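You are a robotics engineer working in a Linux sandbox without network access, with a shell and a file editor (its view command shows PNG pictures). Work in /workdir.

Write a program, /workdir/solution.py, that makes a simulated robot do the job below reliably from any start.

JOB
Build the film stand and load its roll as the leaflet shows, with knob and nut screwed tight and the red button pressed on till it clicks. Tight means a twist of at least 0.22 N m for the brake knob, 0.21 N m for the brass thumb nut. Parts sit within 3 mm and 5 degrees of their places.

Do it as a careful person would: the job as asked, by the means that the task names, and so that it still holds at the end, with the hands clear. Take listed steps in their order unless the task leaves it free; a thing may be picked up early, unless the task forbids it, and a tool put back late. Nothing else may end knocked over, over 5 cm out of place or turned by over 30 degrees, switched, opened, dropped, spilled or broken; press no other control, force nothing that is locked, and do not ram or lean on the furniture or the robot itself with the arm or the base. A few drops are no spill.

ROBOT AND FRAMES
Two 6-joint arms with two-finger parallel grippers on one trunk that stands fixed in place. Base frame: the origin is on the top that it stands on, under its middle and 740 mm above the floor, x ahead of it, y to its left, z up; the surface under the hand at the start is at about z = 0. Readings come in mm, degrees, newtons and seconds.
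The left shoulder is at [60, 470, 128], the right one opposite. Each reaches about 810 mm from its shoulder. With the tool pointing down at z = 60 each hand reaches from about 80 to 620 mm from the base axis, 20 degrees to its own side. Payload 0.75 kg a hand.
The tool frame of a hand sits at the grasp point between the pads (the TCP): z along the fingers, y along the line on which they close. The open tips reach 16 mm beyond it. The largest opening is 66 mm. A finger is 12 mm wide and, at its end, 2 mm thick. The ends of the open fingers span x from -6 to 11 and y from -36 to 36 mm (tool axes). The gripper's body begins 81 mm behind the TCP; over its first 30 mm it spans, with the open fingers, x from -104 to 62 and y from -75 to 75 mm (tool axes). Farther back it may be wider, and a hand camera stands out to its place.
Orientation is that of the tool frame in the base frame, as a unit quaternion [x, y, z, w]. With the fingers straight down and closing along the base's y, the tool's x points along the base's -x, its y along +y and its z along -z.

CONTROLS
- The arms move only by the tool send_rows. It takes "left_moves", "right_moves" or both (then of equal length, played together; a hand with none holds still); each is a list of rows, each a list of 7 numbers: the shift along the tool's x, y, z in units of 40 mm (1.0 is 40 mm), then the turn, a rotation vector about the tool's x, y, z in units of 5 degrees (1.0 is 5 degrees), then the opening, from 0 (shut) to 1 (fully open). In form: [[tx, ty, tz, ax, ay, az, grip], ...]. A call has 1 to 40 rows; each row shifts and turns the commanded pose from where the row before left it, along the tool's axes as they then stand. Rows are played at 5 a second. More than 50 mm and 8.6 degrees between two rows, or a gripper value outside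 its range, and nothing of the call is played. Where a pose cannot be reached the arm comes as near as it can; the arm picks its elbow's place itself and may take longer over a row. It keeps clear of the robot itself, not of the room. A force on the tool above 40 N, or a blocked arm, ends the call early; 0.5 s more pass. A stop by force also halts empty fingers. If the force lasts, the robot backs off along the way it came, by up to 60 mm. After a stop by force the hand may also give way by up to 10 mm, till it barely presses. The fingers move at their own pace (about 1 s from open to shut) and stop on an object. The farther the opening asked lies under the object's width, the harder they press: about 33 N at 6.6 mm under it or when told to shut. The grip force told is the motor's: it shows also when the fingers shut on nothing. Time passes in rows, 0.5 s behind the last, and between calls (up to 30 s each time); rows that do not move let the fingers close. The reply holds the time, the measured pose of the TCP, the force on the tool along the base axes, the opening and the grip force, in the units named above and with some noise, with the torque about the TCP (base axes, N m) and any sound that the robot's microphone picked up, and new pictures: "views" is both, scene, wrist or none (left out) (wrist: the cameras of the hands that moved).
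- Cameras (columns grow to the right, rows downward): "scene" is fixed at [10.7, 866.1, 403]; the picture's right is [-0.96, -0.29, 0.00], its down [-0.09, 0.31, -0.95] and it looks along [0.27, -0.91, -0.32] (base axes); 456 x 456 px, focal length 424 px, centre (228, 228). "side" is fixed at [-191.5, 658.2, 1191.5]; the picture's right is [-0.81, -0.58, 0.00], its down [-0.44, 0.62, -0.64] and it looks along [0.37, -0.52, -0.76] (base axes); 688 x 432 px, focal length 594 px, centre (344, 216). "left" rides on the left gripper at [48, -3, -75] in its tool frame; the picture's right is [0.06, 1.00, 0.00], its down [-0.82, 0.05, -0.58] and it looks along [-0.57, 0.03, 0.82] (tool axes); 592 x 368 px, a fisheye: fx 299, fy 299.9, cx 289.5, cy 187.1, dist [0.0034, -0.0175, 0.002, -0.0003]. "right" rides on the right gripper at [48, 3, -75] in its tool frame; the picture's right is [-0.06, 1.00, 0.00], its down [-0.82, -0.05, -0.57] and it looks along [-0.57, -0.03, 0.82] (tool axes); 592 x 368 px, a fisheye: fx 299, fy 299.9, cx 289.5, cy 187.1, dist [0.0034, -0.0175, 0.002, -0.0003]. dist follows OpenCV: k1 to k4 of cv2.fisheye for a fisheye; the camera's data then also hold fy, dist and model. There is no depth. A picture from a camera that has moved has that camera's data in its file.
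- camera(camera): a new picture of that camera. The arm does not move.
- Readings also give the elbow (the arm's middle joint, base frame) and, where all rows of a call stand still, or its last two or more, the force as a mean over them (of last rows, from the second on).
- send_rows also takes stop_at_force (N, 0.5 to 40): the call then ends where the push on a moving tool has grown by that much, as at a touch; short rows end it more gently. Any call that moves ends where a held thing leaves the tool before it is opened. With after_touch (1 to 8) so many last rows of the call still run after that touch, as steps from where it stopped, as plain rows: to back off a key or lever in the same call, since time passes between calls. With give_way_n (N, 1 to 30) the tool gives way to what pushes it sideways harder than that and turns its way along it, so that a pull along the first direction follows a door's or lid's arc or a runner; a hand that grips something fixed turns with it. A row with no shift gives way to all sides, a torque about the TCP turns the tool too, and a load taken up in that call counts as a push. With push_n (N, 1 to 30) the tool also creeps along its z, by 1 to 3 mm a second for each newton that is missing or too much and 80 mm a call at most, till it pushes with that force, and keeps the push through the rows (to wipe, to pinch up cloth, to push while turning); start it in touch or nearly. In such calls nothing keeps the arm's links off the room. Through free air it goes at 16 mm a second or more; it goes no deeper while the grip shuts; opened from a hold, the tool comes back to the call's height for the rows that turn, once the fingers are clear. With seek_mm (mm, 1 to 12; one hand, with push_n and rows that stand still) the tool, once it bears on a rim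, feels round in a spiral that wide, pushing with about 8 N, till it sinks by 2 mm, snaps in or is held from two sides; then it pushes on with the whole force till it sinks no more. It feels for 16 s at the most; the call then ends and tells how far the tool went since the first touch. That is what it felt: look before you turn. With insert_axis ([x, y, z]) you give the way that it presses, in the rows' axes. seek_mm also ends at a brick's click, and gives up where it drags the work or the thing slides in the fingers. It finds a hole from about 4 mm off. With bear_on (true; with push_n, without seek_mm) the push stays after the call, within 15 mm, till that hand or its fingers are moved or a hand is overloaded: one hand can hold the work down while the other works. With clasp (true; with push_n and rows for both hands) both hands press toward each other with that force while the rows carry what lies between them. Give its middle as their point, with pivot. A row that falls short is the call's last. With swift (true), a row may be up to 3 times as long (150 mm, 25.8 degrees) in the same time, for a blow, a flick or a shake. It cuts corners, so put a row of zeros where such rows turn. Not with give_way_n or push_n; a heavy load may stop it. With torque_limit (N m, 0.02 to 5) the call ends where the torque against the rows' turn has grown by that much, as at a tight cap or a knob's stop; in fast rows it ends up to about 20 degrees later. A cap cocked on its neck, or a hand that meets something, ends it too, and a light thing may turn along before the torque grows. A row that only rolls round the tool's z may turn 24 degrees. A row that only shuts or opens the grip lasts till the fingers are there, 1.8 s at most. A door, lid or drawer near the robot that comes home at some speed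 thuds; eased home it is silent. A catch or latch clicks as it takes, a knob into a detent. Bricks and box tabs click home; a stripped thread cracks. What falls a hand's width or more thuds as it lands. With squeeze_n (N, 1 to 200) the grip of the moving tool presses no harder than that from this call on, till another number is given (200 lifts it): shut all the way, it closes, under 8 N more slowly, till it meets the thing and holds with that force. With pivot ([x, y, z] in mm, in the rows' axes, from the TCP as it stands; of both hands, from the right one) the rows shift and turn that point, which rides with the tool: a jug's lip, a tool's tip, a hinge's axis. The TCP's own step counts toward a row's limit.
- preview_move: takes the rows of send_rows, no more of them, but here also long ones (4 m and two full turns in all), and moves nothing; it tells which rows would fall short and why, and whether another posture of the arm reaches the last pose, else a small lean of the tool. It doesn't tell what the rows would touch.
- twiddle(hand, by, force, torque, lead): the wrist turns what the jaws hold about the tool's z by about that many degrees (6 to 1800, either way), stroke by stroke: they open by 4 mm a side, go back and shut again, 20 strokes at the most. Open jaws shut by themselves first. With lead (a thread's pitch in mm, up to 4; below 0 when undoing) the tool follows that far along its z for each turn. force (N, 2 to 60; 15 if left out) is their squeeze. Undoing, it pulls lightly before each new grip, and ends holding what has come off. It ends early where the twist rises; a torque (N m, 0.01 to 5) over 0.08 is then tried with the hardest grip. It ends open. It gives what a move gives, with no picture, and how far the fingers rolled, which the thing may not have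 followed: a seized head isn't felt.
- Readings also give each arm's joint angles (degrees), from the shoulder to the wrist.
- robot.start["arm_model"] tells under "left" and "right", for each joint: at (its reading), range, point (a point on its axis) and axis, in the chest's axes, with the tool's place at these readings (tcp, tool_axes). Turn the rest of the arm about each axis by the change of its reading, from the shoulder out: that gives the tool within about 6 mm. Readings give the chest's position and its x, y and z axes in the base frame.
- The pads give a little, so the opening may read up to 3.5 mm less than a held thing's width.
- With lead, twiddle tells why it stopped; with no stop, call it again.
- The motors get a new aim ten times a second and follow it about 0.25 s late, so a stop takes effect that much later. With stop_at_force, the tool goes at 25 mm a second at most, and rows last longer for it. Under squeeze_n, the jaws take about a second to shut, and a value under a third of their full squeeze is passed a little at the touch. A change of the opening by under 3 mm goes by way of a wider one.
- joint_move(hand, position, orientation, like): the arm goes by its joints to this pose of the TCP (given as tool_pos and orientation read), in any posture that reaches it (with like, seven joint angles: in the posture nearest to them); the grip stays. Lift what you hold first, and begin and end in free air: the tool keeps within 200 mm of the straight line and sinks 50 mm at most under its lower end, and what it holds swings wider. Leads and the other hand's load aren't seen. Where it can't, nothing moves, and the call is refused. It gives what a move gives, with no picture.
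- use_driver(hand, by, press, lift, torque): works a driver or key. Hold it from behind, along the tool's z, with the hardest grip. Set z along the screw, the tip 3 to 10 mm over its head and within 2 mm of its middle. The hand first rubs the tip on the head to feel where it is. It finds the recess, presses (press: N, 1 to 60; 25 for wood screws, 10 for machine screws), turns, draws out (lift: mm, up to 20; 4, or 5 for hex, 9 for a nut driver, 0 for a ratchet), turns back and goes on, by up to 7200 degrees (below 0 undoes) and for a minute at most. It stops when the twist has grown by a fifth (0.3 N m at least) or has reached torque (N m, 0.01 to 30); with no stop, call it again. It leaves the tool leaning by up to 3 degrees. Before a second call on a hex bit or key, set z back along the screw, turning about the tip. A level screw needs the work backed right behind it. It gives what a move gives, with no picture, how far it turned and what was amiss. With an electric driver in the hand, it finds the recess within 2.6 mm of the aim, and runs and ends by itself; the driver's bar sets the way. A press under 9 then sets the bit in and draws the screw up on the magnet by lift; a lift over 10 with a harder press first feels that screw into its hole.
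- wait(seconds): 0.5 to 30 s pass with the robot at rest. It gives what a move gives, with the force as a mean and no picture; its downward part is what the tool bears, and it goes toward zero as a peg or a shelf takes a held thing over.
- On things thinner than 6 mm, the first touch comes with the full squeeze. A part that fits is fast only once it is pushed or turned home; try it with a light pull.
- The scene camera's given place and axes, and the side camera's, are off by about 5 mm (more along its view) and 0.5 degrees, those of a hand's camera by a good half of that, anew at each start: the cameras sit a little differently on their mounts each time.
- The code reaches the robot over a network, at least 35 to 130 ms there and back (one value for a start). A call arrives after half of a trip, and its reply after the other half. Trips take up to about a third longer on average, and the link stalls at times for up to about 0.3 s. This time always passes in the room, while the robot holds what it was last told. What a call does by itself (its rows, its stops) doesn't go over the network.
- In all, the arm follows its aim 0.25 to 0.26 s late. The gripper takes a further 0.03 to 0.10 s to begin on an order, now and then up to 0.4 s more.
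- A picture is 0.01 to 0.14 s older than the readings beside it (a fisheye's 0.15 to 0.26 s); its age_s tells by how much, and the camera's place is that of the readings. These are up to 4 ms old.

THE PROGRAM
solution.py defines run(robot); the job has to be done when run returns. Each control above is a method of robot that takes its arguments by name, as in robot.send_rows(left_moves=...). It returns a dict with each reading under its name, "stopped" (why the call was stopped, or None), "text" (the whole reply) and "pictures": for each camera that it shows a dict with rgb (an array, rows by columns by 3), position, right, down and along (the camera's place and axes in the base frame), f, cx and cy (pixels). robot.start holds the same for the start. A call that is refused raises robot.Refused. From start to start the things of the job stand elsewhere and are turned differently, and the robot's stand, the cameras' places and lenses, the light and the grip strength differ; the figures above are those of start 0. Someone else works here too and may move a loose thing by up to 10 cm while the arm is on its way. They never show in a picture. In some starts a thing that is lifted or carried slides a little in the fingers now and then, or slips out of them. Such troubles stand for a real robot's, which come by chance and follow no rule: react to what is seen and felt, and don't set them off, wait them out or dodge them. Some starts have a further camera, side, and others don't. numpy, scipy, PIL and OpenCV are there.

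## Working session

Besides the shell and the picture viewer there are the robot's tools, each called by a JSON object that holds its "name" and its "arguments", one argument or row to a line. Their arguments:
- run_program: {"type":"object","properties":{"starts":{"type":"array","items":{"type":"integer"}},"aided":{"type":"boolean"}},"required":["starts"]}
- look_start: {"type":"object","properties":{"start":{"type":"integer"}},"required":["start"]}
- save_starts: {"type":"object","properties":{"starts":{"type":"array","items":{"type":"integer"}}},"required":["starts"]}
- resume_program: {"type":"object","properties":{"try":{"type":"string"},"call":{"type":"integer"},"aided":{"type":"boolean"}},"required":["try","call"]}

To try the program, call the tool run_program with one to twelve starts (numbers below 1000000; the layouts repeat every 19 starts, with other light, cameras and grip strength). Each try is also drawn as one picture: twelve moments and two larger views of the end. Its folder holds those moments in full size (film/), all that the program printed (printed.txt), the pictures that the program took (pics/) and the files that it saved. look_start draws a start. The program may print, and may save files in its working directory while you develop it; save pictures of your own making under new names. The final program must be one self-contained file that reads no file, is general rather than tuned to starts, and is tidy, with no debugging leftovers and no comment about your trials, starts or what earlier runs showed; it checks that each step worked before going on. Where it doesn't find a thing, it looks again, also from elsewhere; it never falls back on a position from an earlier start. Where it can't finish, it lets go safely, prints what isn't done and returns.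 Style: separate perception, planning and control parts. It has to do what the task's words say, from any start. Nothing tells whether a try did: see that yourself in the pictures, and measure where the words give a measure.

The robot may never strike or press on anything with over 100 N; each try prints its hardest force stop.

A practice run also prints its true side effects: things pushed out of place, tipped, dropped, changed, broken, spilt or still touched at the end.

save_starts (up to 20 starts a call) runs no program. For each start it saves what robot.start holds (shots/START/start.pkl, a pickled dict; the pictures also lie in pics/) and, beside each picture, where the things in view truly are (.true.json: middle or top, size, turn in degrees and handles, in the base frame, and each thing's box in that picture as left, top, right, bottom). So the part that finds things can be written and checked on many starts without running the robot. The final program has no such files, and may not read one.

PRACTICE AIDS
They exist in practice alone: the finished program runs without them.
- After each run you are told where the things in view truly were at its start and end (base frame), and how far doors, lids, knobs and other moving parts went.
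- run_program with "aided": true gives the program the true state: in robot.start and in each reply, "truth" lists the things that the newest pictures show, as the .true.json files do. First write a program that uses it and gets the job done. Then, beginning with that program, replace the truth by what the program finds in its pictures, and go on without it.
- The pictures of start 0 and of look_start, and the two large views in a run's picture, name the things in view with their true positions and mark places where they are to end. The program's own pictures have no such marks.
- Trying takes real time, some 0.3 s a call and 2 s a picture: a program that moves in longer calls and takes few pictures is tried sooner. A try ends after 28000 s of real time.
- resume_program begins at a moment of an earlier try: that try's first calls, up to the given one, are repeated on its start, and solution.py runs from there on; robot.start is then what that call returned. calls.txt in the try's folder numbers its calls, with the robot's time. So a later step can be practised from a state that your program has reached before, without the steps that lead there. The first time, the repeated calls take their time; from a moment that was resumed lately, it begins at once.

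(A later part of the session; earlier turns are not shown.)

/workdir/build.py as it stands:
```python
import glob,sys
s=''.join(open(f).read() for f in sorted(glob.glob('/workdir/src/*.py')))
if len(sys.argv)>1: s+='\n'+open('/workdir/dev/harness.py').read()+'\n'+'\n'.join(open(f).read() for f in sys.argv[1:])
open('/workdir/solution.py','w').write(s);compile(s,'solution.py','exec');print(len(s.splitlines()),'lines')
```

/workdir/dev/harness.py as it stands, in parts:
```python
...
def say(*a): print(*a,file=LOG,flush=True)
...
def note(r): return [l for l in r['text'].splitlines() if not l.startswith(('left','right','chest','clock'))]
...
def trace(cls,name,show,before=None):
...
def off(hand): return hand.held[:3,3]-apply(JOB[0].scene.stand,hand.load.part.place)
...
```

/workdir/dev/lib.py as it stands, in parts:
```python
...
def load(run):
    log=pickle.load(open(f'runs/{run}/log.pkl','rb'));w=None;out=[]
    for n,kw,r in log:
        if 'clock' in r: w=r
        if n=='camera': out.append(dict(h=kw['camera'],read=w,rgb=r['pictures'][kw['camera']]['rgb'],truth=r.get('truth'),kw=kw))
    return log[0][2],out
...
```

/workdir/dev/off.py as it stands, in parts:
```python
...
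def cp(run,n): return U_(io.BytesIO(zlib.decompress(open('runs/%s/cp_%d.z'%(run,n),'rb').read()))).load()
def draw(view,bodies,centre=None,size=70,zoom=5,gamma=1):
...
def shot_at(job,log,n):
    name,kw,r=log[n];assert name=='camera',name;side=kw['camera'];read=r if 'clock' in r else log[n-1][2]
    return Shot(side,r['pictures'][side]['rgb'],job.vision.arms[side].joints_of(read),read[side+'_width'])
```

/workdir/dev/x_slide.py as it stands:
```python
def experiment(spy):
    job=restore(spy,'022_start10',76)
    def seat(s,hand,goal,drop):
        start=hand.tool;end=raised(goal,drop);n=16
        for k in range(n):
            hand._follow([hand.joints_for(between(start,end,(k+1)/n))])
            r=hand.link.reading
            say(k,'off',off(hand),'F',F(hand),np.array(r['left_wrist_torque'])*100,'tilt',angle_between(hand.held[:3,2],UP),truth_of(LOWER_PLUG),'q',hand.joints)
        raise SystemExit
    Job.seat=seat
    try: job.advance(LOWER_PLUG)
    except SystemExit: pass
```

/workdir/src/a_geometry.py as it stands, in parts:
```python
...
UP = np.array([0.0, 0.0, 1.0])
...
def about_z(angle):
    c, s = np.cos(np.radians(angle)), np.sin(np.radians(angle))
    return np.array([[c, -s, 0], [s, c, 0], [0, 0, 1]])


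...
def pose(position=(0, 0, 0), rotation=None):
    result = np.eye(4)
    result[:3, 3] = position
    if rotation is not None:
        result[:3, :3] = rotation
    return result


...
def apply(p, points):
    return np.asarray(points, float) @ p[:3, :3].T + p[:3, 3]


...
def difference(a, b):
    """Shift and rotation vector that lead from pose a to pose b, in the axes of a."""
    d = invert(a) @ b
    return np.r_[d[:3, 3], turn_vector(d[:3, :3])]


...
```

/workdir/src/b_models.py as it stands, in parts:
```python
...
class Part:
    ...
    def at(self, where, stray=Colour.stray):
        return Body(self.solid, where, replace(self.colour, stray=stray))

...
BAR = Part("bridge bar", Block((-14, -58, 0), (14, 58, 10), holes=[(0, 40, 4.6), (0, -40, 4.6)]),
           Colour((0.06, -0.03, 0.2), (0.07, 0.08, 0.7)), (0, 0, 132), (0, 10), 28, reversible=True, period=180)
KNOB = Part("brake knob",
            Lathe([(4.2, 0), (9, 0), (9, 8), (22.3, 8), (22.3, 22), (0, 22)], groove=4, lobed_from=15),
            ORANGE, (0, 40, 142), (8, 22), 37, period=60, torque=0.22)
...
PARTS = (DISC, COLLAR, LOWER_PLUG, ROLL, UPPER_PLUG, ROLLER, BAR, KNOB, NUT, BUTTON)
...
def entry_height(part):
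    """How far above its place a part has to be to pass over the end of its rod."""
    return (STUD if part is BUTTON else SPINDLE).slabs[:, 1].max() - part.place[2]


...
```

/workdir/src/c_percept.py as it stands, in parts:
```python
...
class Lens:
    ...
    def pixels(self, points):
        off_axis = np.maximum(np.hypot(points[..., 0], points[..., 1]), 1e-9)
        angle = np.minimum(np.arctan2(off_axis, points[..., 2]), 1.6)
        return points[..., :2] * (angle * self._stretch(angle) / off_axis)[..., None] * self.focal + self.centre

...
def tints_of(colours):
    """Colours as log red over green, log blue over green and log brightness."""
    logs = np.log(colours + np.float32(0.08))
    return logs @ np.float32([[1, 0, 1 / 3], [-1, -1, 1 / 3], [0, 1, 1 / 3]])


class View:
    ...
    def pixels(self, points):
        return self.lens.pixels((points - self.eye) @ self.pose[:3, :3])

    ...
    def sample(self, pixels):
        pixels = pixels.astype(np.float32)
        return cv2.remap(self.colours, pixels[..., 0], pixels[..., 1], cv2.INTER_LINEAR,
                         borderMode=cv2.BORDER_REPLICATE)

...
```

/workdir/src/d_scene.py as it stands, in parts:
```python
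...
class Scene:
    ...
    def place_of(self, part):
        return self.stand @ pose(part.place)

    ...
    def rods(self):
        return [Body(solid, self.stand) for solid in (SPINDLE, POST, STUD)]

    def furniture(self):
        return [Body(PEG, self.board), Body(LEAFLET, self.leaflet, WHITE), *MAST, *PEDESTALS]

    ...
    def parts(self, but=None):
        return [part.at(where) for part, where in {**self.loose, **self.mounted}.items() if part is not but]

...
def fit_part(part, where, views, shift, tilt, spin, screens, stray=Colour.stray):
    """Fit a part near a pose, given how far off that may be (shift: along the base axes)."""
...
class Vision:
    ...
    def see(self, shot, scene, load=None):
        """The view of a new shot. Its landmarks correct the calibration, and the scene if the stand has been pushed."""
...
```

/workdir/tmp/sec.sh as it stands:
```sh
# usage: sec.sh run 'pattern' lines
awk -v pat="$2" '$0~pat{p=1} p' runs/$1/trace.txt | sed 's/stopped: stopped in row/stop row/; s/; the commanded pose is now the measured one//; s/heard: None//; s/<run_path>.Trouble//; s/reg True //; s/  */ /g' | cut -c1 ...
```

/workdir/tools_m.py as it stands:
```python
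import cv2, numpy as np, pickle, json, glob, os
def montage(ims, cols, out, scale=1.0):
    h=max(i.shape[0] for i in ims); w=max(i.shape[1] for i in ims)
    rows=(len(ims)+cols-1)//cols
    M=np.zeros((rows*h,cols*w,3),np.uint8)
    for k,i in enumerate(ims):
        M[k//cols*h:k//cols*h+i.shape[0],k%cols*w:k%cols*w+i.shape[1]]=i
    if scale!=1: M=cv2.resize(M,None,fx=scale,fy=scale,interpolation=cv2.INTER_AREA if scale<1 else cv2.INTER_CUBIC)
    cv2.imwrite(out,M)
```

```bash
cd /workdir && sh tmp/sec.sh 030_start32 'advance bridge bar' 26 210; grep -n -B8 -A3 "passed its limit" runs/030_start28/trace.txt | cut -c1-170 | head -14
```

```text
CP 191 advance bridge bar t 420.5 cpu 124 19:31:31
 plan left b-24 h12 c2.9 
 close_in n194 ok bridge bar [255.3 159.3 16.8] t0 true ([255.0, 160.0, 17.0], 0, -19.0)
 grip n198 w 27.4/28.0 miss [ 1. -0.2 -0.6]
 fit_load n202 0.85 b-24 h12 moved [ 0.2 -0.1 -0.2 0.3 -0.1 -0.3] true ([403.0, 0.0, 171.0], 0, -90.0)
 settle n203 miss [-0.1 -0. -7.2]
 enter n204 True off [-0.7 0.6 0.6] fit 19.2 F [ 17.1 -19.3 3. ]
 release n206 [-0.3 -0. -0.3] [-0.1 1. 9.1]
CP 209 advance bridge bar t 452.5 cpu 126 19:32:28
 find_on_rod n211 None true ([403.0, 0.0, 137.0], 0, -90.0)
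 find_on_rod n214 None true ([403.0, 0.0, 137.0], 0, -90.0)
 find_on_rod n217 None true ([403.0, 0.0, 137.0], 0, -90.0)
 find_on_rod n220 None true ([403.0, 0.0, 137.0], 0, -90.0)
RECOVER n220 : it does not show on its rod
CP 222 advance bridge bar t 466.2 cpu 128 19:32:54
 find_parts n226 bridge bar [392. -31.6 36.6] t21
CP 226 advance bridge bar t 476.1 cpu 132 19:33:11
 find_parts n232 bridge bar [ 555.2 -169.4 11. ] t42
 find_parts n238 bridge bar MISSING
RECOVER n238 : it is not where it seemed to be
CP 241 advance bridge bar t 518.0 cpu 151 19:34:15
 find_parts n244 bridge bar MISSING
 find_parts n247 bridge bar MISSING
 find_parts n250 bridge bar MISSING
 find_parts n254 bridge bar MISSING
 find_parts n258 bridge bar [446.3 107.1 28.1] t11
30-   find_on_rod n91 [-0.2  0.1  0.5  0. ] true ([353.0, -40.0, 34.0], 0, 127.0)
31-CP 91 advance lower core plug t 199.4 cpu 87 19:25:52
32-   plan left b0 h18 c2.9 
33-   close_in n95 ok lower core plug [242.7 344.5  20.1] t19 true ([247.0, 342.0, 20.0], 19, -128.0)
34-   grip n99 w 35.4/37.4 miss [-0.7  0.  -1.6]
35-   fit_load n103 0.80 b0 h16 moved [ 0.3  0.   1.1  0.1 -0.2  0. ] true ([353.0, 40.0, 178.0], 1, -84.0)
36-   settle n104 miss [ 0.2 -0.4 -5.4]
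37-   enter n105 True off [ -0.   -1.2 101.5] fit 117.2 F [ 12.8 -19.4   4.6]
38:   [106 send_rows stopped: stopped in row 9 (left hand): the force on the tool passed its limit at 55 N (the readings are from after the stop); the commanded pose is n
39:RECOVER n106 <run_path>.Trouble: stopped in row 9 (left hand): the force on the tool passed its limit at 55 N (the readings are from after the stop); the commanded pos
40-   fit_load n111 0.76 b-2 h16 moved [-0.5  0.   0.4 -0.1  2.   0. ] true ([217.0, 0.0, 57.0], 2, -115.0)
41-   release n113 [-134.8  -40.   -21.7] [ 3.5 -7.  13.6]
42-CP 116 advance lower core plug t 247.2 cpu 92 19:27:22
```

```bash
cd /workdir && cat > tmp/w7.py <<'E'
exec(open('dev/off.py').read())
run='030_start32';f=open(f'runs/{run}/log.pkl','rb');log=[pickle.load(f) for _ in range(222)]
job=cp(run,209);ims=[]
for n in (211,214,217,220):
    v=job.vision.see(shot_at(job,log,n),job.scene);sc=job.scene;place=sc.place_of(BAR)
    screens=sc.rods()+sc.furniture()+sc.parts(but=BAR)
    for stray in (0.12,0.4,1.0):
        s=fit_part(BAR,place,[v],(1.5,1.5,4),1,10,screens,stray);print(n,stray,round(s.support,2),s.count,difference(place,s.pose))
    px=v.pixels(apply(place,[(0,y,10) for y in (-50,-20,0,20,50)]));print(tints_of(v.sample(px[None])).round(2).tolist())
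    ims+=[draw(v,[],place[:3,3],size=220,zoom=2),draw(v,[BAR.at(place)],place[:3,3],size=220,zoom=2)]
montage(ims,4,'tmp/m.png')
E
python3 tmp/w7.py
```

```text
211 0.12 0.56 87 [-0.38  0.87  0.85  0.38 -0.14 -0.09]
211 0.4 0.64 87 [-0.38  0.83  0.83  0.39 -0.14 -0.07]
211 1.0 0.77 87 [-0.37  0.79  0.82  0.42 -0.14 -0.05]
[[[0.019999999552965164, 0.10999999940395355, -0.10999999940395355], [0.05999999865889549, 0.05000000074505806, -0.029999999329447746], [0.09000000357627869, 0.05000000074505806, -0.10999999940395355], [0.07999999821186066, 0.0, -0.10999999940395355], [0.07999999821186066, -0.019999999552965164, -0.6800000071525574]]]
214 0.12 0.66 153 [-0.04 -0.08 -0.7  -0.62  1.03  0.17]
214 0.4 0.72 153 [-0.04 -0.1  -0.72 -0.62  1.02  0.15]
214 1.0 0.79 153 [-0.02 -0.14 -0.78 -0.62  0.98  0.12]
[[[0.03999999910593033, 0.07000000029802322, -0.09000000357627869], [0.05999999865889549, 0.10000000149011612, -0.05999999865889549], [0.05999999865889549, 0.07999999821186066, -0.07999999821186066], [0.07000000029802322, 0.07000000029802322, -0.12999999523162842], [0.07999999821186066, 0.05999999865889549, -0.10999999940395355]]]
217 0.12 0.68 153 [-0.09 -0.05 -0.49 -0.72  0.85  0.16]
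217 0.4 0.76 153 [-0.07 -0.07 -0.54 -0.72  0.85  0.15]
217 1.0 0.83 153 [-0.06 -0.1  -0.58 -0.72  0.87  0.15]
[[[0.05000000074505806, 0.10000000149011612, -0.15000000596046448], [0.07000000029802322, 0.09000000357627869, -0.12999999523162842], [0.07000000029802322, 0.07000000029802322, -0.15000000596046448], [0.07000000029802322, 0.07999999821186066, -0.1899999976158142], [0.05999999865889549, 0.05000000074505806, -0.18000000715255737]]]
220 0.12 0.63 153 [-0.3  -0.37 -0.56 -0.74  1.13  0.08]
220 0.4 0.68 153 [-0.31 -0.38 -0.57 -0.71  1.09  0.09]
220 1.0 0.75 153 [-0.26 -0.43 -0.7  -0.73  1.13  0.02]
[[[0.03999999910593033, 0.10000000149011612, -0.2199999988079071], [0.05999999865889549, 0.09000000357627869, -0.15000000596046448], [0.07000000029802322, 0.07999999821186066, -0.17000000178813934], [0.05999999865889549, 0.07000000029802322, -0.18000000715255737], [0.07000000029802322, 0.03999999910593033, -0.1599999964237213]]]
```

View /workdir/tmp/m.png

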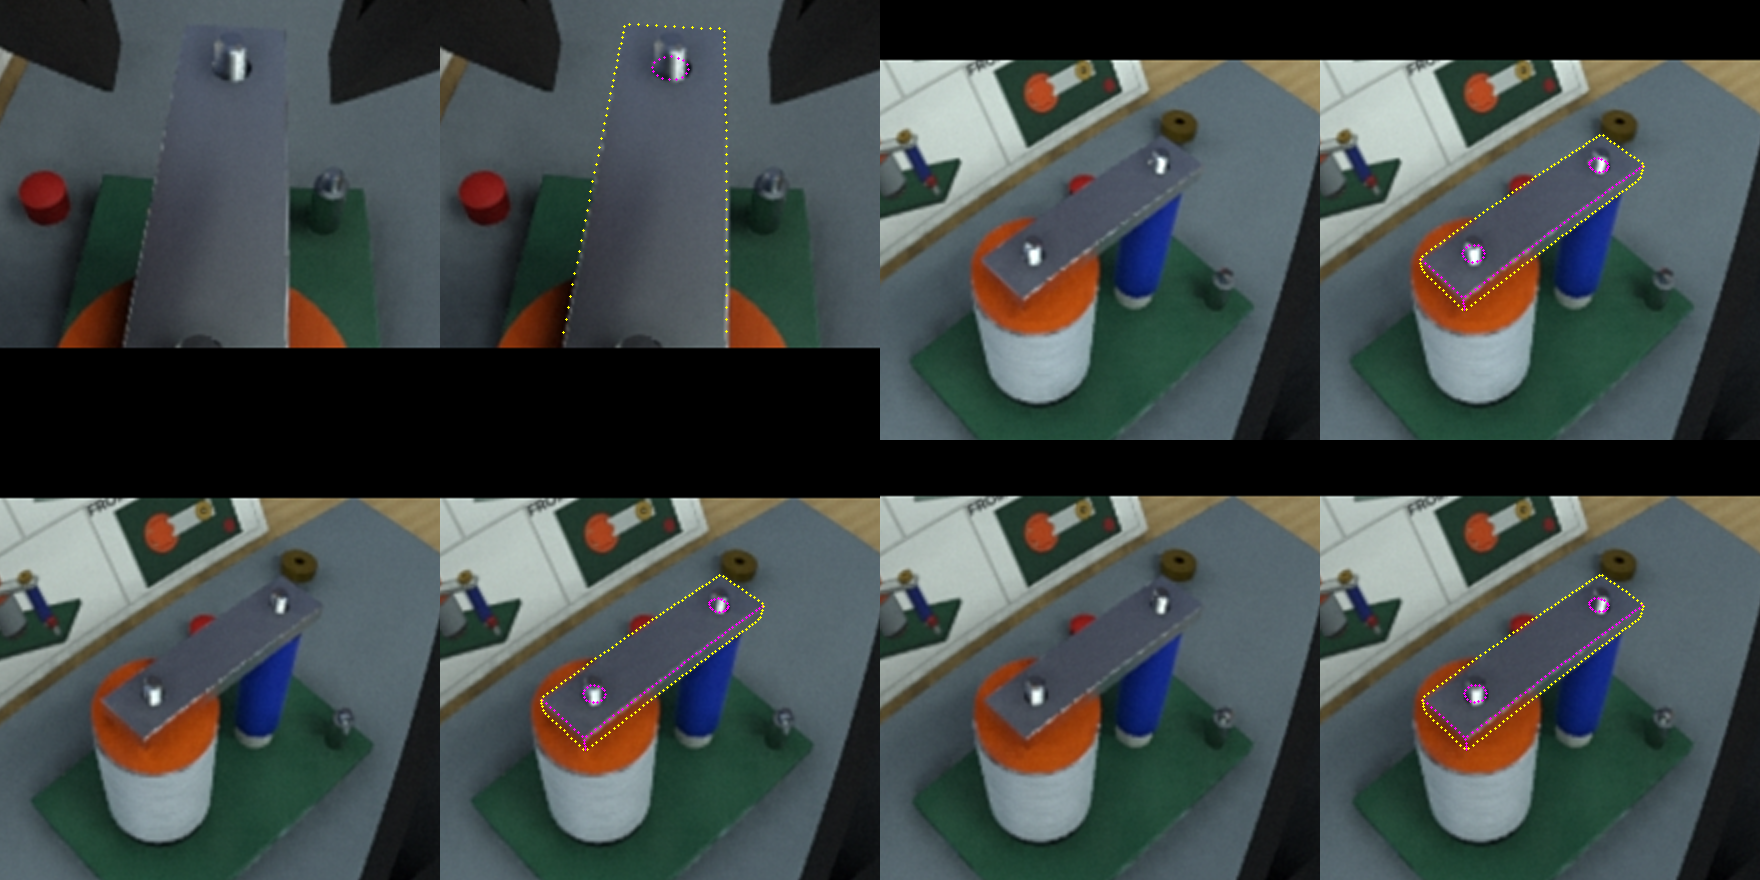

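```bash
cd /workdir && cat > tmp/w8.py <<'E'
exec(open('dev/off.py').read())
import re
PN={p.name:p for p in PARTS}
def best(part,view,sc,stray,heights):
    place,screens=sc.place_of(part),sc.rods()+sc.furniture()+sc.parts(but=part);out=[]
    for h in heights:
        for spin in ((0,20,40) if part is KNOB else (0,)):
            fit=fit_part(part,place@pose(UP*h,about_z(spin)),[view],(1.5,1.5,4),1,10,screens,stray);o=difference(place,fit.pose)
            if fit.count>=18 and np.hypot(*o[:2])<4.5 and o[2]>-3.5: out.append((fit.support,o[2]))
    return max(out,default=(0,0))
res=[]
for run in sys.argv[2:]:
    tr=open(f'runs/{run}/trace.txt').read();want={}
    for m in re.finditer(r'CP (\d+) advance (.*?) t [^\n]*\n +find_on_rod n(\d+) ',tr):
        if int(m[3])==int(m[1])+2: want[int(m[3])]=(int(m[1]),PN[m[2]])
    f=open(f'runs/{run}/log.pkl','rb');prev=None;n=0
    while n<=max(want):
        e=pickle.load(f)
        if n in want:
            job=cp(run,want[n][0]);part=want[n][1];v=job.vision.see(shot_at(job,{n:e,n-1:prev},n),job.scene);sc=job.scene
            h0=[0,5.5] if part.torque else [0]
            res.append((run,n,part.name,True,[best(part,v,sc,s,h0) for s in (0.12,0.4)]))
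            k=PARTS.index(part)
            for nxt in PARTS[k+1:k+2]:
                res.append((run,n,nxt.name,False,[best(nxt,v,sc,s,np.arange(0,entry_height(nxt),5.5)) for s in (0.12,0.4)]))
        prev=e;n+=1
pickle.dump(res,open(sys.argv[1],'wb'))
E
R=$(cd runs; ls -d 030_* 022_* 020_*); (python3 tmp/w8.py tmp/a.pkl $(echo "$R" | head -14) & python3 tmp/w8.py tmp/b.pkl $(echo "$R" | tail -14); wait) 2>&1 | tail -5; cat > tmp/w9.py <<'E'
import pickle,numpy as np
np.set_printoptions(precision=2,suppress=True,linewidth=170)
r=pickle.load(open('tmp/a.pkl','rb'))+pickle.load(open('tmp/b.pkl','rb'))
for name in dict.fromkeys(x[2] for x in r):
    for k in (0,1):
        p=sorted(x[4][k][0] for x in r if x[2]==name and x[3]);q=sorted(x[4][k][0] for x in r if x[2]==name and not x[3])
        print('%-16s'%name,k,'present',len(p),np.array(p[:5]),'absent',len(q),np.array(q[-5:]))
E
python3 tmp/w9.py
```

```text
brake disc       0 present 28 [0 0 0 0 0] absent 0 []
brake disc       1 present 28 [0 0 0 0 0] absent 0 []
collar           0 present 28 [0.78 0.79 0.82 0.82 0.82] absent 28 [0.21 0.24 0.24 0.25 0.25]
collar           1 present 28 [0.79 0.8  0.82 0.82 0.82] absent 28 [0.23 0.27 0.27 0.28 0.33]
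lower core plug  0 present 28 [0.71 0.76 0.77 0.79 0.79] absent 28 [0.12 0.13 0.14 0.14 0.28]
lower core plug  1 present 28 [0.71 0.76 0.77 0.79 0.79] absent 28 [0.2  0.21 0.23 0.23 0.29]
film roll        0 present 27 [0.   0.   0.89 0.89 0.91] absent 28 [0.15 0.15 0.15 0.16 0.23]
film roll        1 present 27 [0.   0.   0.95 0.96 0.98] absent 28 [0.23 0.24 0.28 0.31 0.33]
upper core plug  0 present 29 [0.24 0.84 0.84 0.85 0.92] absent 27 [0.11 0.11 0.11 0.11 0.24]
upper core plug  1 present 29 [0.18 0.85 0.85 0.86 0.92] absent 27 [0.23 0.23 0.26 0.26 0.75]
guide roller     0 present 30 [0 0 0 0 0] absent 29 [0.2  0.2  0.2  0.23 0.27]
guide roller     1 present 30 [0 0 0 0 0] absent 29 [0.38 0.39 0.4  0.41 0.42]
bridge bar       0 present 27 [0.56 0.56 0.56 0.65 0.65] absent 30 [0.13 0.13 0.16 0.19 0.3 ]
bridge bar       1 present 27 [0.64 0.64 0.64 0.7  0.72] absent 30 [0.21 0.21 0.21 0.23 0.39]
brake knob       0 present 52 [0.73 0.78 0.8  0.8  0.81] absent 27 [0.24 0.24 0.24 0.25 0.26]
brake knob       1 present 52 [0.77 0.82 0.83 0.84 0.84] absent 27 [0.26 0.27 0.27 0.28 0.3 ]
brass thumb nut  0 present 52 [0.06 0.06 0.64 0.75 0.75] absent 52 [0.05 0.06 0.08 0.11 0.11]
brass thumb nut  1 present 52 [0.11 0.12 0.79 0.81 0.81] absent 52 [0.11 0.12 0.12 0.17 0.25]
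red button       0 present 25 [0.95 0.95 0.96 0.97 0.98] absent 52 [0.06 0.06 0.11 0.14 0.15]
red button       1 present 25 [0.95 0.95 0.96 0.97 0.98] absent 52 [0.27 0.28 0.3  0.37 0.39]
```

```bash
cd /workdir && python3 - <<'E'
import pickle
f=open('runs/030_start28/log.pkl','rb');log=[pickle.load(f) for _ in range(107)]
rows=log[106][1]['left_moves']
open('dev/x_slide.py','w').write('''
ROWS=%r
def experiment(spy):
    for a,b in ((0,5),(5,6),(6,7),(7,8),(8,9),(9,10),(10,11),(11,16)):
        r=spy.send_rows(left_moves=ROWS[a:b],views='wrist')
        t=spy.truth.get('lower core plug')
        say(b,r['left_tool_pos'],r['left_wrist_force'],r['left_wrist_torque'],r['left_width'],t and (t['centre'],t['tilt'],t['yaw']),r['left_joint angles'])
        if r['stopped']: break
'''%rows)
import numpy as np;np.set_printoptions(precision=2,suppress=True);print(np.array(rows)*[40,40,40,5,5,5,1]);print(log[105][2]['left_tool_pos'],log[105][2]['left_joint angles'])
E
python3 build.py dev/x_slide.py
```

```text
[[-0.7  -0.31  9.71  0.03  0.28  0.06  0.  ]
 [ 0.11  0.39  5.95 -0.   -0.02 -0.07  0.  ]
 [ 0.11  0.4   5.95 -0.   -0.02 -0.07  0.  ]
 [ 0.11  0.4   5.95 -0.   -0.02 -0.07  0.  ]
 [ 0.12  0.4   5.95 -0.   -0.02 -0.07  0.  ]
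 [ 0.12  0.41  5.95 -0.01 -0.02 -0.07  0.  ]
 [ 0.12  0.41  5.95 -0.01 -0.02 -0.06  0.  ]
 [ 0.71  1.15 17.28 -0.28  1.18 -0.13  0.  ]
 [ 0.13  0.42  5.95 -0.01 -0.02 -0.06  0.  ]
 [-0.21  1.97  5.94 -0.45 -0.12  0.01  0.  ]
 [ 0.14  0.37  5.95 -0.01 -0.02 -0.51  0.  ]
 [ 0.14  0.37  5.95 -0.01 -0.02 -0.05  0.  ]
 [ 0.15  0.37  5.95 -0.01 -0.02 -0.05  0.  ]
 [ 0.15  0.38  5.95 -0.01 -0.02 -0.05  0.  ]
 [ 0.    0.    0.    0.    0.    0.    0.  ]]
[352.7, 34.1, 160.3] [55.1, 35.4, 0.0, 50.5, 2.8, 93.2, 12.5]
2393 lines
```

{"name": "resume_program", "arguments": {
  "try": "030_start28",
  "call": 105,
  "aided": true
}}

```text
start 28: the program crashed; ended at 235 s after 4 calls; force stops 1, the hardest at 52 N; side effects: fs lower is still touched; picture: runs/031_start28/film.png
truly, at the start (base frame, mm): brake disc middle [220.0, 46.0, 16.0], turned -71.0 degrees; lower core plug middle [247.0, 342.0, 20.0], turned -128.0 degrees; bundling film roll middle [448.0, -247.0, 52.0], turned -77.0 degrees; upper core plug middle [361.0, -319.0, 25.0], turned 22.0 degrees; collar middle [442.0, -36.0, 20.0], turned 154.0 degrees; guide roller middle [141.0, 83.0, 44.0], turned 99.0 degrees; bridge bar middle [186.0, -98.0, 17.0], turned -17.0 degrees; brake knob middle [223.0, 244.0, 23.0], turned 99.0 degrees; brass thumb nut middle [205.0, -321.0, 20.0], turned -109.0 degrees; film catch button middle [273.0, 158.0, 21.0], turned -17.0 degrees; folded teal t-shirt middle [220.0, 770.0, 31.0], turned -89.0 degrees
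truly, at the end (base frame, mm): brake disc middle [353.0, 40.0, 30.0], turned -44.0 degrees; lower core plug middle [353.0, 40.0, 144.0], turned -85.0 degrees; bundling film roll middle [448.0, -247.0, 52.0], turned -77.0 degrees; upper core plug middle [361.0, -319.0, 25.0], turned 22.0 degrees; collar middle [353.0, -40.0, 34.0], turned 127.0 degrees; guide roller middle [141.0, 83.0, 44.0], turned 99.0 degrees; bridge bar middle [186.0, -98.0, 17.0], turned -17.0 degrees; brake knob middle [223.0, 244.0, 23.0], turned 99.0 degrees; brass thumb nut middle [205.0, -321.0, 20.0], turned -109.0 degrees; film catch button middle [273.0, 158.0, 21.0], turned -17.0 degrees; film stand base middle [353.0, 0.0, 82.0], turned -90.0 degrees; film stand board middle [333.0, 0.0, 13.0], turned -90.0 degrees; film stand leaflet middle [593.0, 0.0, 133.0], turned -90.0 degrees
Traceback (most recent call last):
  File "solution.py", line 2384, in run
    import resource;say('END',N(),'cpu %.0f'%time.process_time(),'MB',resource.getrusage(0).ru_maxrss//1024,time.strftime('%H:%M:%S'))
                              ~^^
  File "solution.py", line 2348, in N
    def N(): return 'n%d'%JOB[0].link.robot.n
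                          ^^^^^^^^^^^
AttributeError: 'NoneType' object has no attribute 'link'
```

```bash
cd /workdir && cat runs/031_start28/trace.txt | cut -c1-250; python3 - <<'E'
import pickle
r=pickle.load(open('tmp/a.pkl','rb'))+pickle.load(open('tmp/b.pkl','rb'))
import collections
for name in ('brake disc','guide roller','film roll','upper core plug','brass thumb nut','bridge bar'):
    print(name,[(x[0][2:],x[1],round(x[4][0][0],2)) for x in r if x[2]==name and x[3] and x[4][0][0]<0.7][:30])
print([x for x in r if not x[3] and x[4][1][0]>0.5])
E
```

```text
5 [352.2, 34.5, 157.6] [1.4, -1.4, 23.6] [0.65, 0.16, 0.02] 35.4 ([353.0, 39.0, 144.0], 1, -85.0) [55.0, 32.6, 0.0, 55.9, 2.8, 87.9, 12.5]
6 [352.2, 34.5, 157.6] [1.0, -1.9, 29.0] [0.81, 0.25, 0.07] 35.4 ([353.0, 39.0, 144.0], 1, -85.0) [55.0, 32.1, 0.0, 56.7, 2.9, 87.0, 12.5]
7 [352.3, 34.5, 157.6] [1.7, -1.3, 34.0] [0.87, 0.41, 0.01] 35.4 ([353.0, 39.0, 144.0], 2, -85.0) [55.0, 31.8, 0.0, 57.3, 2.9, 86.4, 12.5]
   [4 send_rows stopped: stopped in row 1 (left hand): the force on the tool passed its limit at 52 N (the readings are from after the stop); the commanded pose is now the measured one heard: None]
8 [352.2, 35.2, 158.0] [-7.2, 11.5, -5.5] [-0.19, -0.13, 0.0] 35.4 ([353.0, 40.0, 144.0], 2, -85.0) [55.0, 31.5, 0.0, 57.8, 2.8, 86.1, 12.5]
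brake disc [('0_start7', 55, 0), ('2_start17', 54, 0), ('2_start18', 56, 0), ('0_start27', 75, 0), ('0_start32', 60, 0), ('0_start36', 56, 0), ('0_start37', 57, 0)]
guide roller [('0_start0', 188, 0), ('0_start1', 225, 0), ('0_start13', 191, 0), ('0_start5', 171, 0), ('2_start11', 201, 0), ('2_start15', 170, 0), ('2_start17', 178, 0), ('2_start5', 169, 0), ('0_start24', 179, 0), ('0_start27', 206, 0), ('0_start30', 176, 0), ('0_start36', 188, 0)]
film roll [('2_start11', 138, 0), ('0_start30', 125, 0)]
upper core plug [('2_start11', 163, 0.24)]
brass thumb nut [('0_start5', 360, 0.06), ('0_start7', 382, 0.06), ('0_start7', 442, 0.64)]
bridge bar [('0_start13', 218, 0.56), ('0_start5', 192, 0.7), ('2_start16', 201, 0.7), ('2_start9', 210, 0.66), ('0_start27', 234, 0.65), ('0_start31', 208, 0.56), ('0_start32', 211, 0.56), ('0_start33', 212, 0.65), ('0_start34', 192, 0.69)]
[('020_start7', 131, 'upper core plug', False, [(0.2378366405109465, np.float64(-2.965495067302527)), (0.7534548863771996, np.float64(-3.0579874008119816))])]
```

```bash
cd /workdir && python3 - <<'E'
s=open('dev/x_slide.py').read()
s=s[:s.index('def experiment')]+'''
def experiment(spy):
    def rep(tag,r):
        t=spy.truth.get('lower core plug')
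        say(tag,r['clock'],r['left_tool_pos'],r['left_wrist_force'],r['left_width'],t and (t['centre'],t['tilt'],t['yaw']),note(r)[:2])
    rep('down',spy.send_rows(left_moves=ROWS[0:2]+[[0]*7],views='wrist'))
    rep('up',spy.send_rows(left_moves=[[0,0,-10/40,0,0,0,0]]*2+[[0]*7],views='wrist'))
    rep('seek',spy.send_rows(left_moves=[[0]*7]*2,push_n=6,seek_mm=5,insert_axis=[0,0,1],views='wrist'))
'''
open('dev/x_slide.py','w').write(s)
E
sed -i "s/def N(): return 'n%d'%JOB\[0\].link.robot.n/def N(): return 'n%d'%JOB[0].link.robot.n if JOB[0] else ''/" dev/harness.py; python3 build.py dev/x_slide.py
python3 - <<'E'
import re,glob,collections
sup=collections.defaultdict(list);views=collections.defaultdict(list)
for f in glob.glob('runs/02[0-2]_*/trace.txt')+glob.glob('runs/030_*/trace.txt'):
    for blk in re.split(r'\nCP \d+ ',open(f).read())[1:]:
        name=re.match(r'\w+ (.*?) t ',blk)[1]
        sup[name]+=[float(x) for x in re.findall(r'fit_load n\d+ (\S+)',blk)]
        if re.match(r'[^\n]*\n +find_on_rod',blk) and 'twist_on' not in blk: views[name].append(blk.count('find_on_rod'))
for k in sup: print(k,sorted(sup[k])[:8],collections.Counter(views[k]))
E
```

```text
2395 lines
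brake disc [0.9, 0.91, 0.91, 0.91, 0.92, 0.92, 0.92, 0.93] Counter({1: 29, 2: 7})
collar [0.65, 0.71, 0.71, 0.73, 0.74, 0.74, 0.75, 0.75] Counter({1: 35, 2: 1})
lower core plug [0.69, 0.71, 0.71, 0.72, 0.72, 0.73, 0.74, 0.74] Counter({1: 35, 2: 1})
film roll [0.64, 0.66, 0.67, 0.68, 0.7, 0.71, 0.74, 0.76] Counter({1: 33, 2: 2})
upper core plug [0.84, 0.86, 0.89, 0.9, 0.91, 0.91, 0.92, 0.93] Counter({1: 37})
guide roller [0.53, 0.53, 0.78, 0.87, 0.88, 0.89, 0.9, 0.91] Counter({1: 29, 2: 10})
bridge bar [0.61, 0.67, 0.69, 0.69, 0.69, 0.7, 0.7, 0.72] Counter({1: 19, 2: 10, 3: 2, 4: 2})
brake knob [0.62, 0.65, 0.78, 0.79, 0.81, 0.83, 0.84, 0.84] Counter({1: 64})
brass thumb nut [0.58, 0.62, 0.65, 0.65, 0.66, 0.67, 0.7, 0.7] Counter({1: 57, 4: 4, 2: 3})
red button [0.75, 0.8, 0.82, 0.83, 0.83, 0.85, 0.85, 0.85] Counter({1: 30})
```

{"name": "resume_program", "arguments": {
  "try": "030_start28",
  "call": 105,
  "aided": true
}}

```text
start 28: the program ran to its end; ended at 246 s after 3 calls; force stops 0; side effects: fs lower is still touched; picture: runs/032_start28/film.png
truly, at the start (base frame, mm): brake disc middle [220.0, 46.0, 16.0], turned -71.0 degrees; lower core plug middle [247.0, 342.0, 20.0], turned -128.0 degrees; bundling film roll middle [448.0, -247.0, 52.0], turned -77.0 degrees; upper core plug middle [361.0, -319.0, 25.0], turned 22.0 degrees; collar middle [442.0, -36.0, 20.0], turned 154.0 degrees; guide roller middle [141.0, 83.0, 44.0], turned 99.0 degrees; bridge bar middle [186.0, -98.0, 17.0], turned -17.0 degrees; brake knob middle [223.0, 244.0, 23.0], turned 99.0 degrees; brass thumb nut middle [205.0, -321.0, 20.0], turned -109.0 degrees; film catch button middle [273.0, 158.0, 21.0], turned -17.0 degrees; folded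 teal t-shirt middle [220.0, 770.0, 31.0], turned -89.0 degrees
truly, at the end (base frame, mm): brake disc middle [353.0, 40.0, 30.0], turned -44.0 degrees; lower core plug middle [353.0, 39.0, 85.0], turned -85.0 degrees; bundling film roll middle [448.0, -247.0, 52.0], turned -77.0 degrees; upper core plug middle [361.0, -319.0, 25.0], turned 22.0 degrees; collar middle [353.0, -40.0, 34.0], turned 127.0 degrees; guide roller middle [141.0, 83.0, 44.0], turned 99.0 degrees; bridge bar middle [186.0, -98.0, 17.0], turned -17.0 degrees; brake knob middle [223.0, 244.0, 23.0], turned 99.0 degrees; brass thumb nut middle [205.0, -321.0, 20.0], turned -109.0 degrees; film catch button middle [273.0, 158.0, 21.0], turned -17.0 degrees; film stand base middle [353.0, 0.0, 82.0], turned -90.0 degrees; film stand board middle [333.0, 0.0, 13.0], turned -90.0 degrees; film stand leaflet middle [593.0, 0.0, 133.0], turned -90.0 degrees
```

```bash
cd /workdir && cat runs/032_start28/trace.txt | cut -c1-420; grep -n -B3 -A4 "fit_load n[0-9]* 0.5[0-9]" runs/02[0-2]_*/trace.txt runs/030_*/trace.txt | cut -c6-190 | head -30; sh tmp/sec.sh 030_start31 'advance film roll' 22 190
```

```text
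down 231.8 [352.4, 34.1, 157.6] [4.0, -5.3, 9.3] 35.4 ([353.0, 39.0, 144.0], 0, -84.0) []
up 233.0 [351.5, 35.9, 173.2] [-4.9, 7.3, -2.4] 35.4 ([352.0, 41.0, 159.0], 0, -84.0) []
seek 245.6 [352.9, 34.2, 98.8] [-1.9, 3.3, 4.5] 35.4 ([353.0, 39.0, 85.0], 0, -85.0) []
END  cpu 1 MB 84 20:10:58
020_start7/trace.txt-163-   plan right b-135 h4 c6.8 STOP [262.4   7.3  26.7]
020_start7/trace.txt-164-   close_in n405 ok brass thumb nut [ 292.8 -103.5   19.6] t180 true ([290.0, -104.0, 20.0], 180, 74.0)
020_start7/trace.txt-165-   grip n409 w 29.1/29.4 miss [ 1.2 -0.5  0.8]
020_start7/trace.txt:166:   fit_load n413 0.58 b-135 h3 moved [-0.7  0.  -0.2 -0.4 -0.1  0. ] reg True true ([266.0, -1.0, 63.0], 89, -121.0)
020_start7/trace.txt-167-   release n415 [-143.9   42.  -114.5] [-2.6 -2.5  7.9]
020_start7/trace.txt-168-CP 418 advance brass thumb nut t 817.3 cpu 110 15:26:41
020_start7/trace.txt-169-   plan right b90 h17 c6.7 
020_start7/trace.txt-170-   close_in n421 ok brass thumb nut [266.6   0.7  26. ] t90 true ([265.0, -1.0, 27.0], 90, -121.0)

021_start12/trace.txt-59-   plan right b48 h49 c3.7 
021_start12/trace.txt-60-   close_in n157 ok guide roller [167.6  25.7  13.4] t90 true ([168.0, 27.0, 14.0], 90, 88.0)
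021_start12/trace.txt-61-   grip n161 w 26.2/28.0 miss [-1.2  0.3  0.4]
021_start12/trace.txt:62:   fit_load n166 0.53 b48 h47 moved [0.9 0.  1.1 0.  0.2 0. ] reg True true ([404.0, -40.0, 205.0], 179, -74.0)
021_start12/trace.txt-63-RECOVER n166 <run_path>.Trouble: it does not show in the fingers
021_start12/trace.txt:64:   fit_load n172 0.53 b48 h49 moved [ 0.2  0.1 -0.1 -0.1  0.2  0. ] reg True true ([268.0, -2.0, 88.0], 179, 150.0)
021_start12/trace.txt-65-   release n174 [-136.1   40.4  -29.5] [-0.3  0.1  6.8]
021_start12/trace.txt-66-CP 177 advance guide roller t 375.4 cpu 69 16:01:03
021_start12/trace.txt-67-   plan right b-12 h49 c1.3 
021_start12/trace.txt-68-   close_in n180 ok guide roller [267.6  -3.6  55.6] t0 true ([267.0, -1.0, 56.0], 180, 151.0)
CP 98 advance film roll t 197.4 cpu 70 19:26:01
 plan right b-24 h52 c3.3 
 close_in n102 ok film roll [ 488. -199.1 52.7] t0 true ([489.0, -194.0, 52.0], 0, 111.0)
 grip n106 w 57.3/57.6 miss [0. 2. 0.7]
RECOVER n107 : it has slipped out of the fingers
CP 110 advance film roll t 228.8 cpu 79 19:26:55
 find_parts n113 film roll [ 500.6 -211.2 53.1] t0
CP 113 advance film roll t 236.1 cpu 80 19:27:06
 plan right b-24 h52 c3.3 
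 close_in n116 ok film roll [ 499.9 -211.6 52.9] t0 true ([501.0, -207.0, 52.0], 0, 102.0)
 grip n120 w 57.0/57.6 miss [1.2 0.4 1.7]
 fit_load n124 0.83 b-24 h54 moved [-0.6 -0.2 -0.3 -0.4 0.3 0. ] true ([401.0, 41.0, 203.0], 0, 147.0)
 settle n125 miss [ 0. 0.4 -8. ]
 settle n127 miss [-0.3 -0.5 -8. ]
 enter n128 True off [-0.6 -0.1 1.3] fit 15.0 F [-1.2 -1.7 2. ]
 release n130 [0.3 0.9 0.9] [ 1.8 1.2 12.4]
CP 133 advance film roll t 282.5 cpu 91 19:28:37
 find_on_rod n135 [ 0.3 -0. 0.8 -0. ] true ([404.0, 41.0, 82.0], 0, 145.0)
CP 135 advance upper core plug t 283.5 cpu 91 19:28:45
 plan left b-36 h18 c2.9 
 close_in n139 ok upper core plug [ 274.7 -152.3 24.9] t0 true ([275.0, -149.0, 25.0], 0, -20.0)
 grip n143 w 54.1/56.0 miss [-0.3 -1.8 1.8]
```

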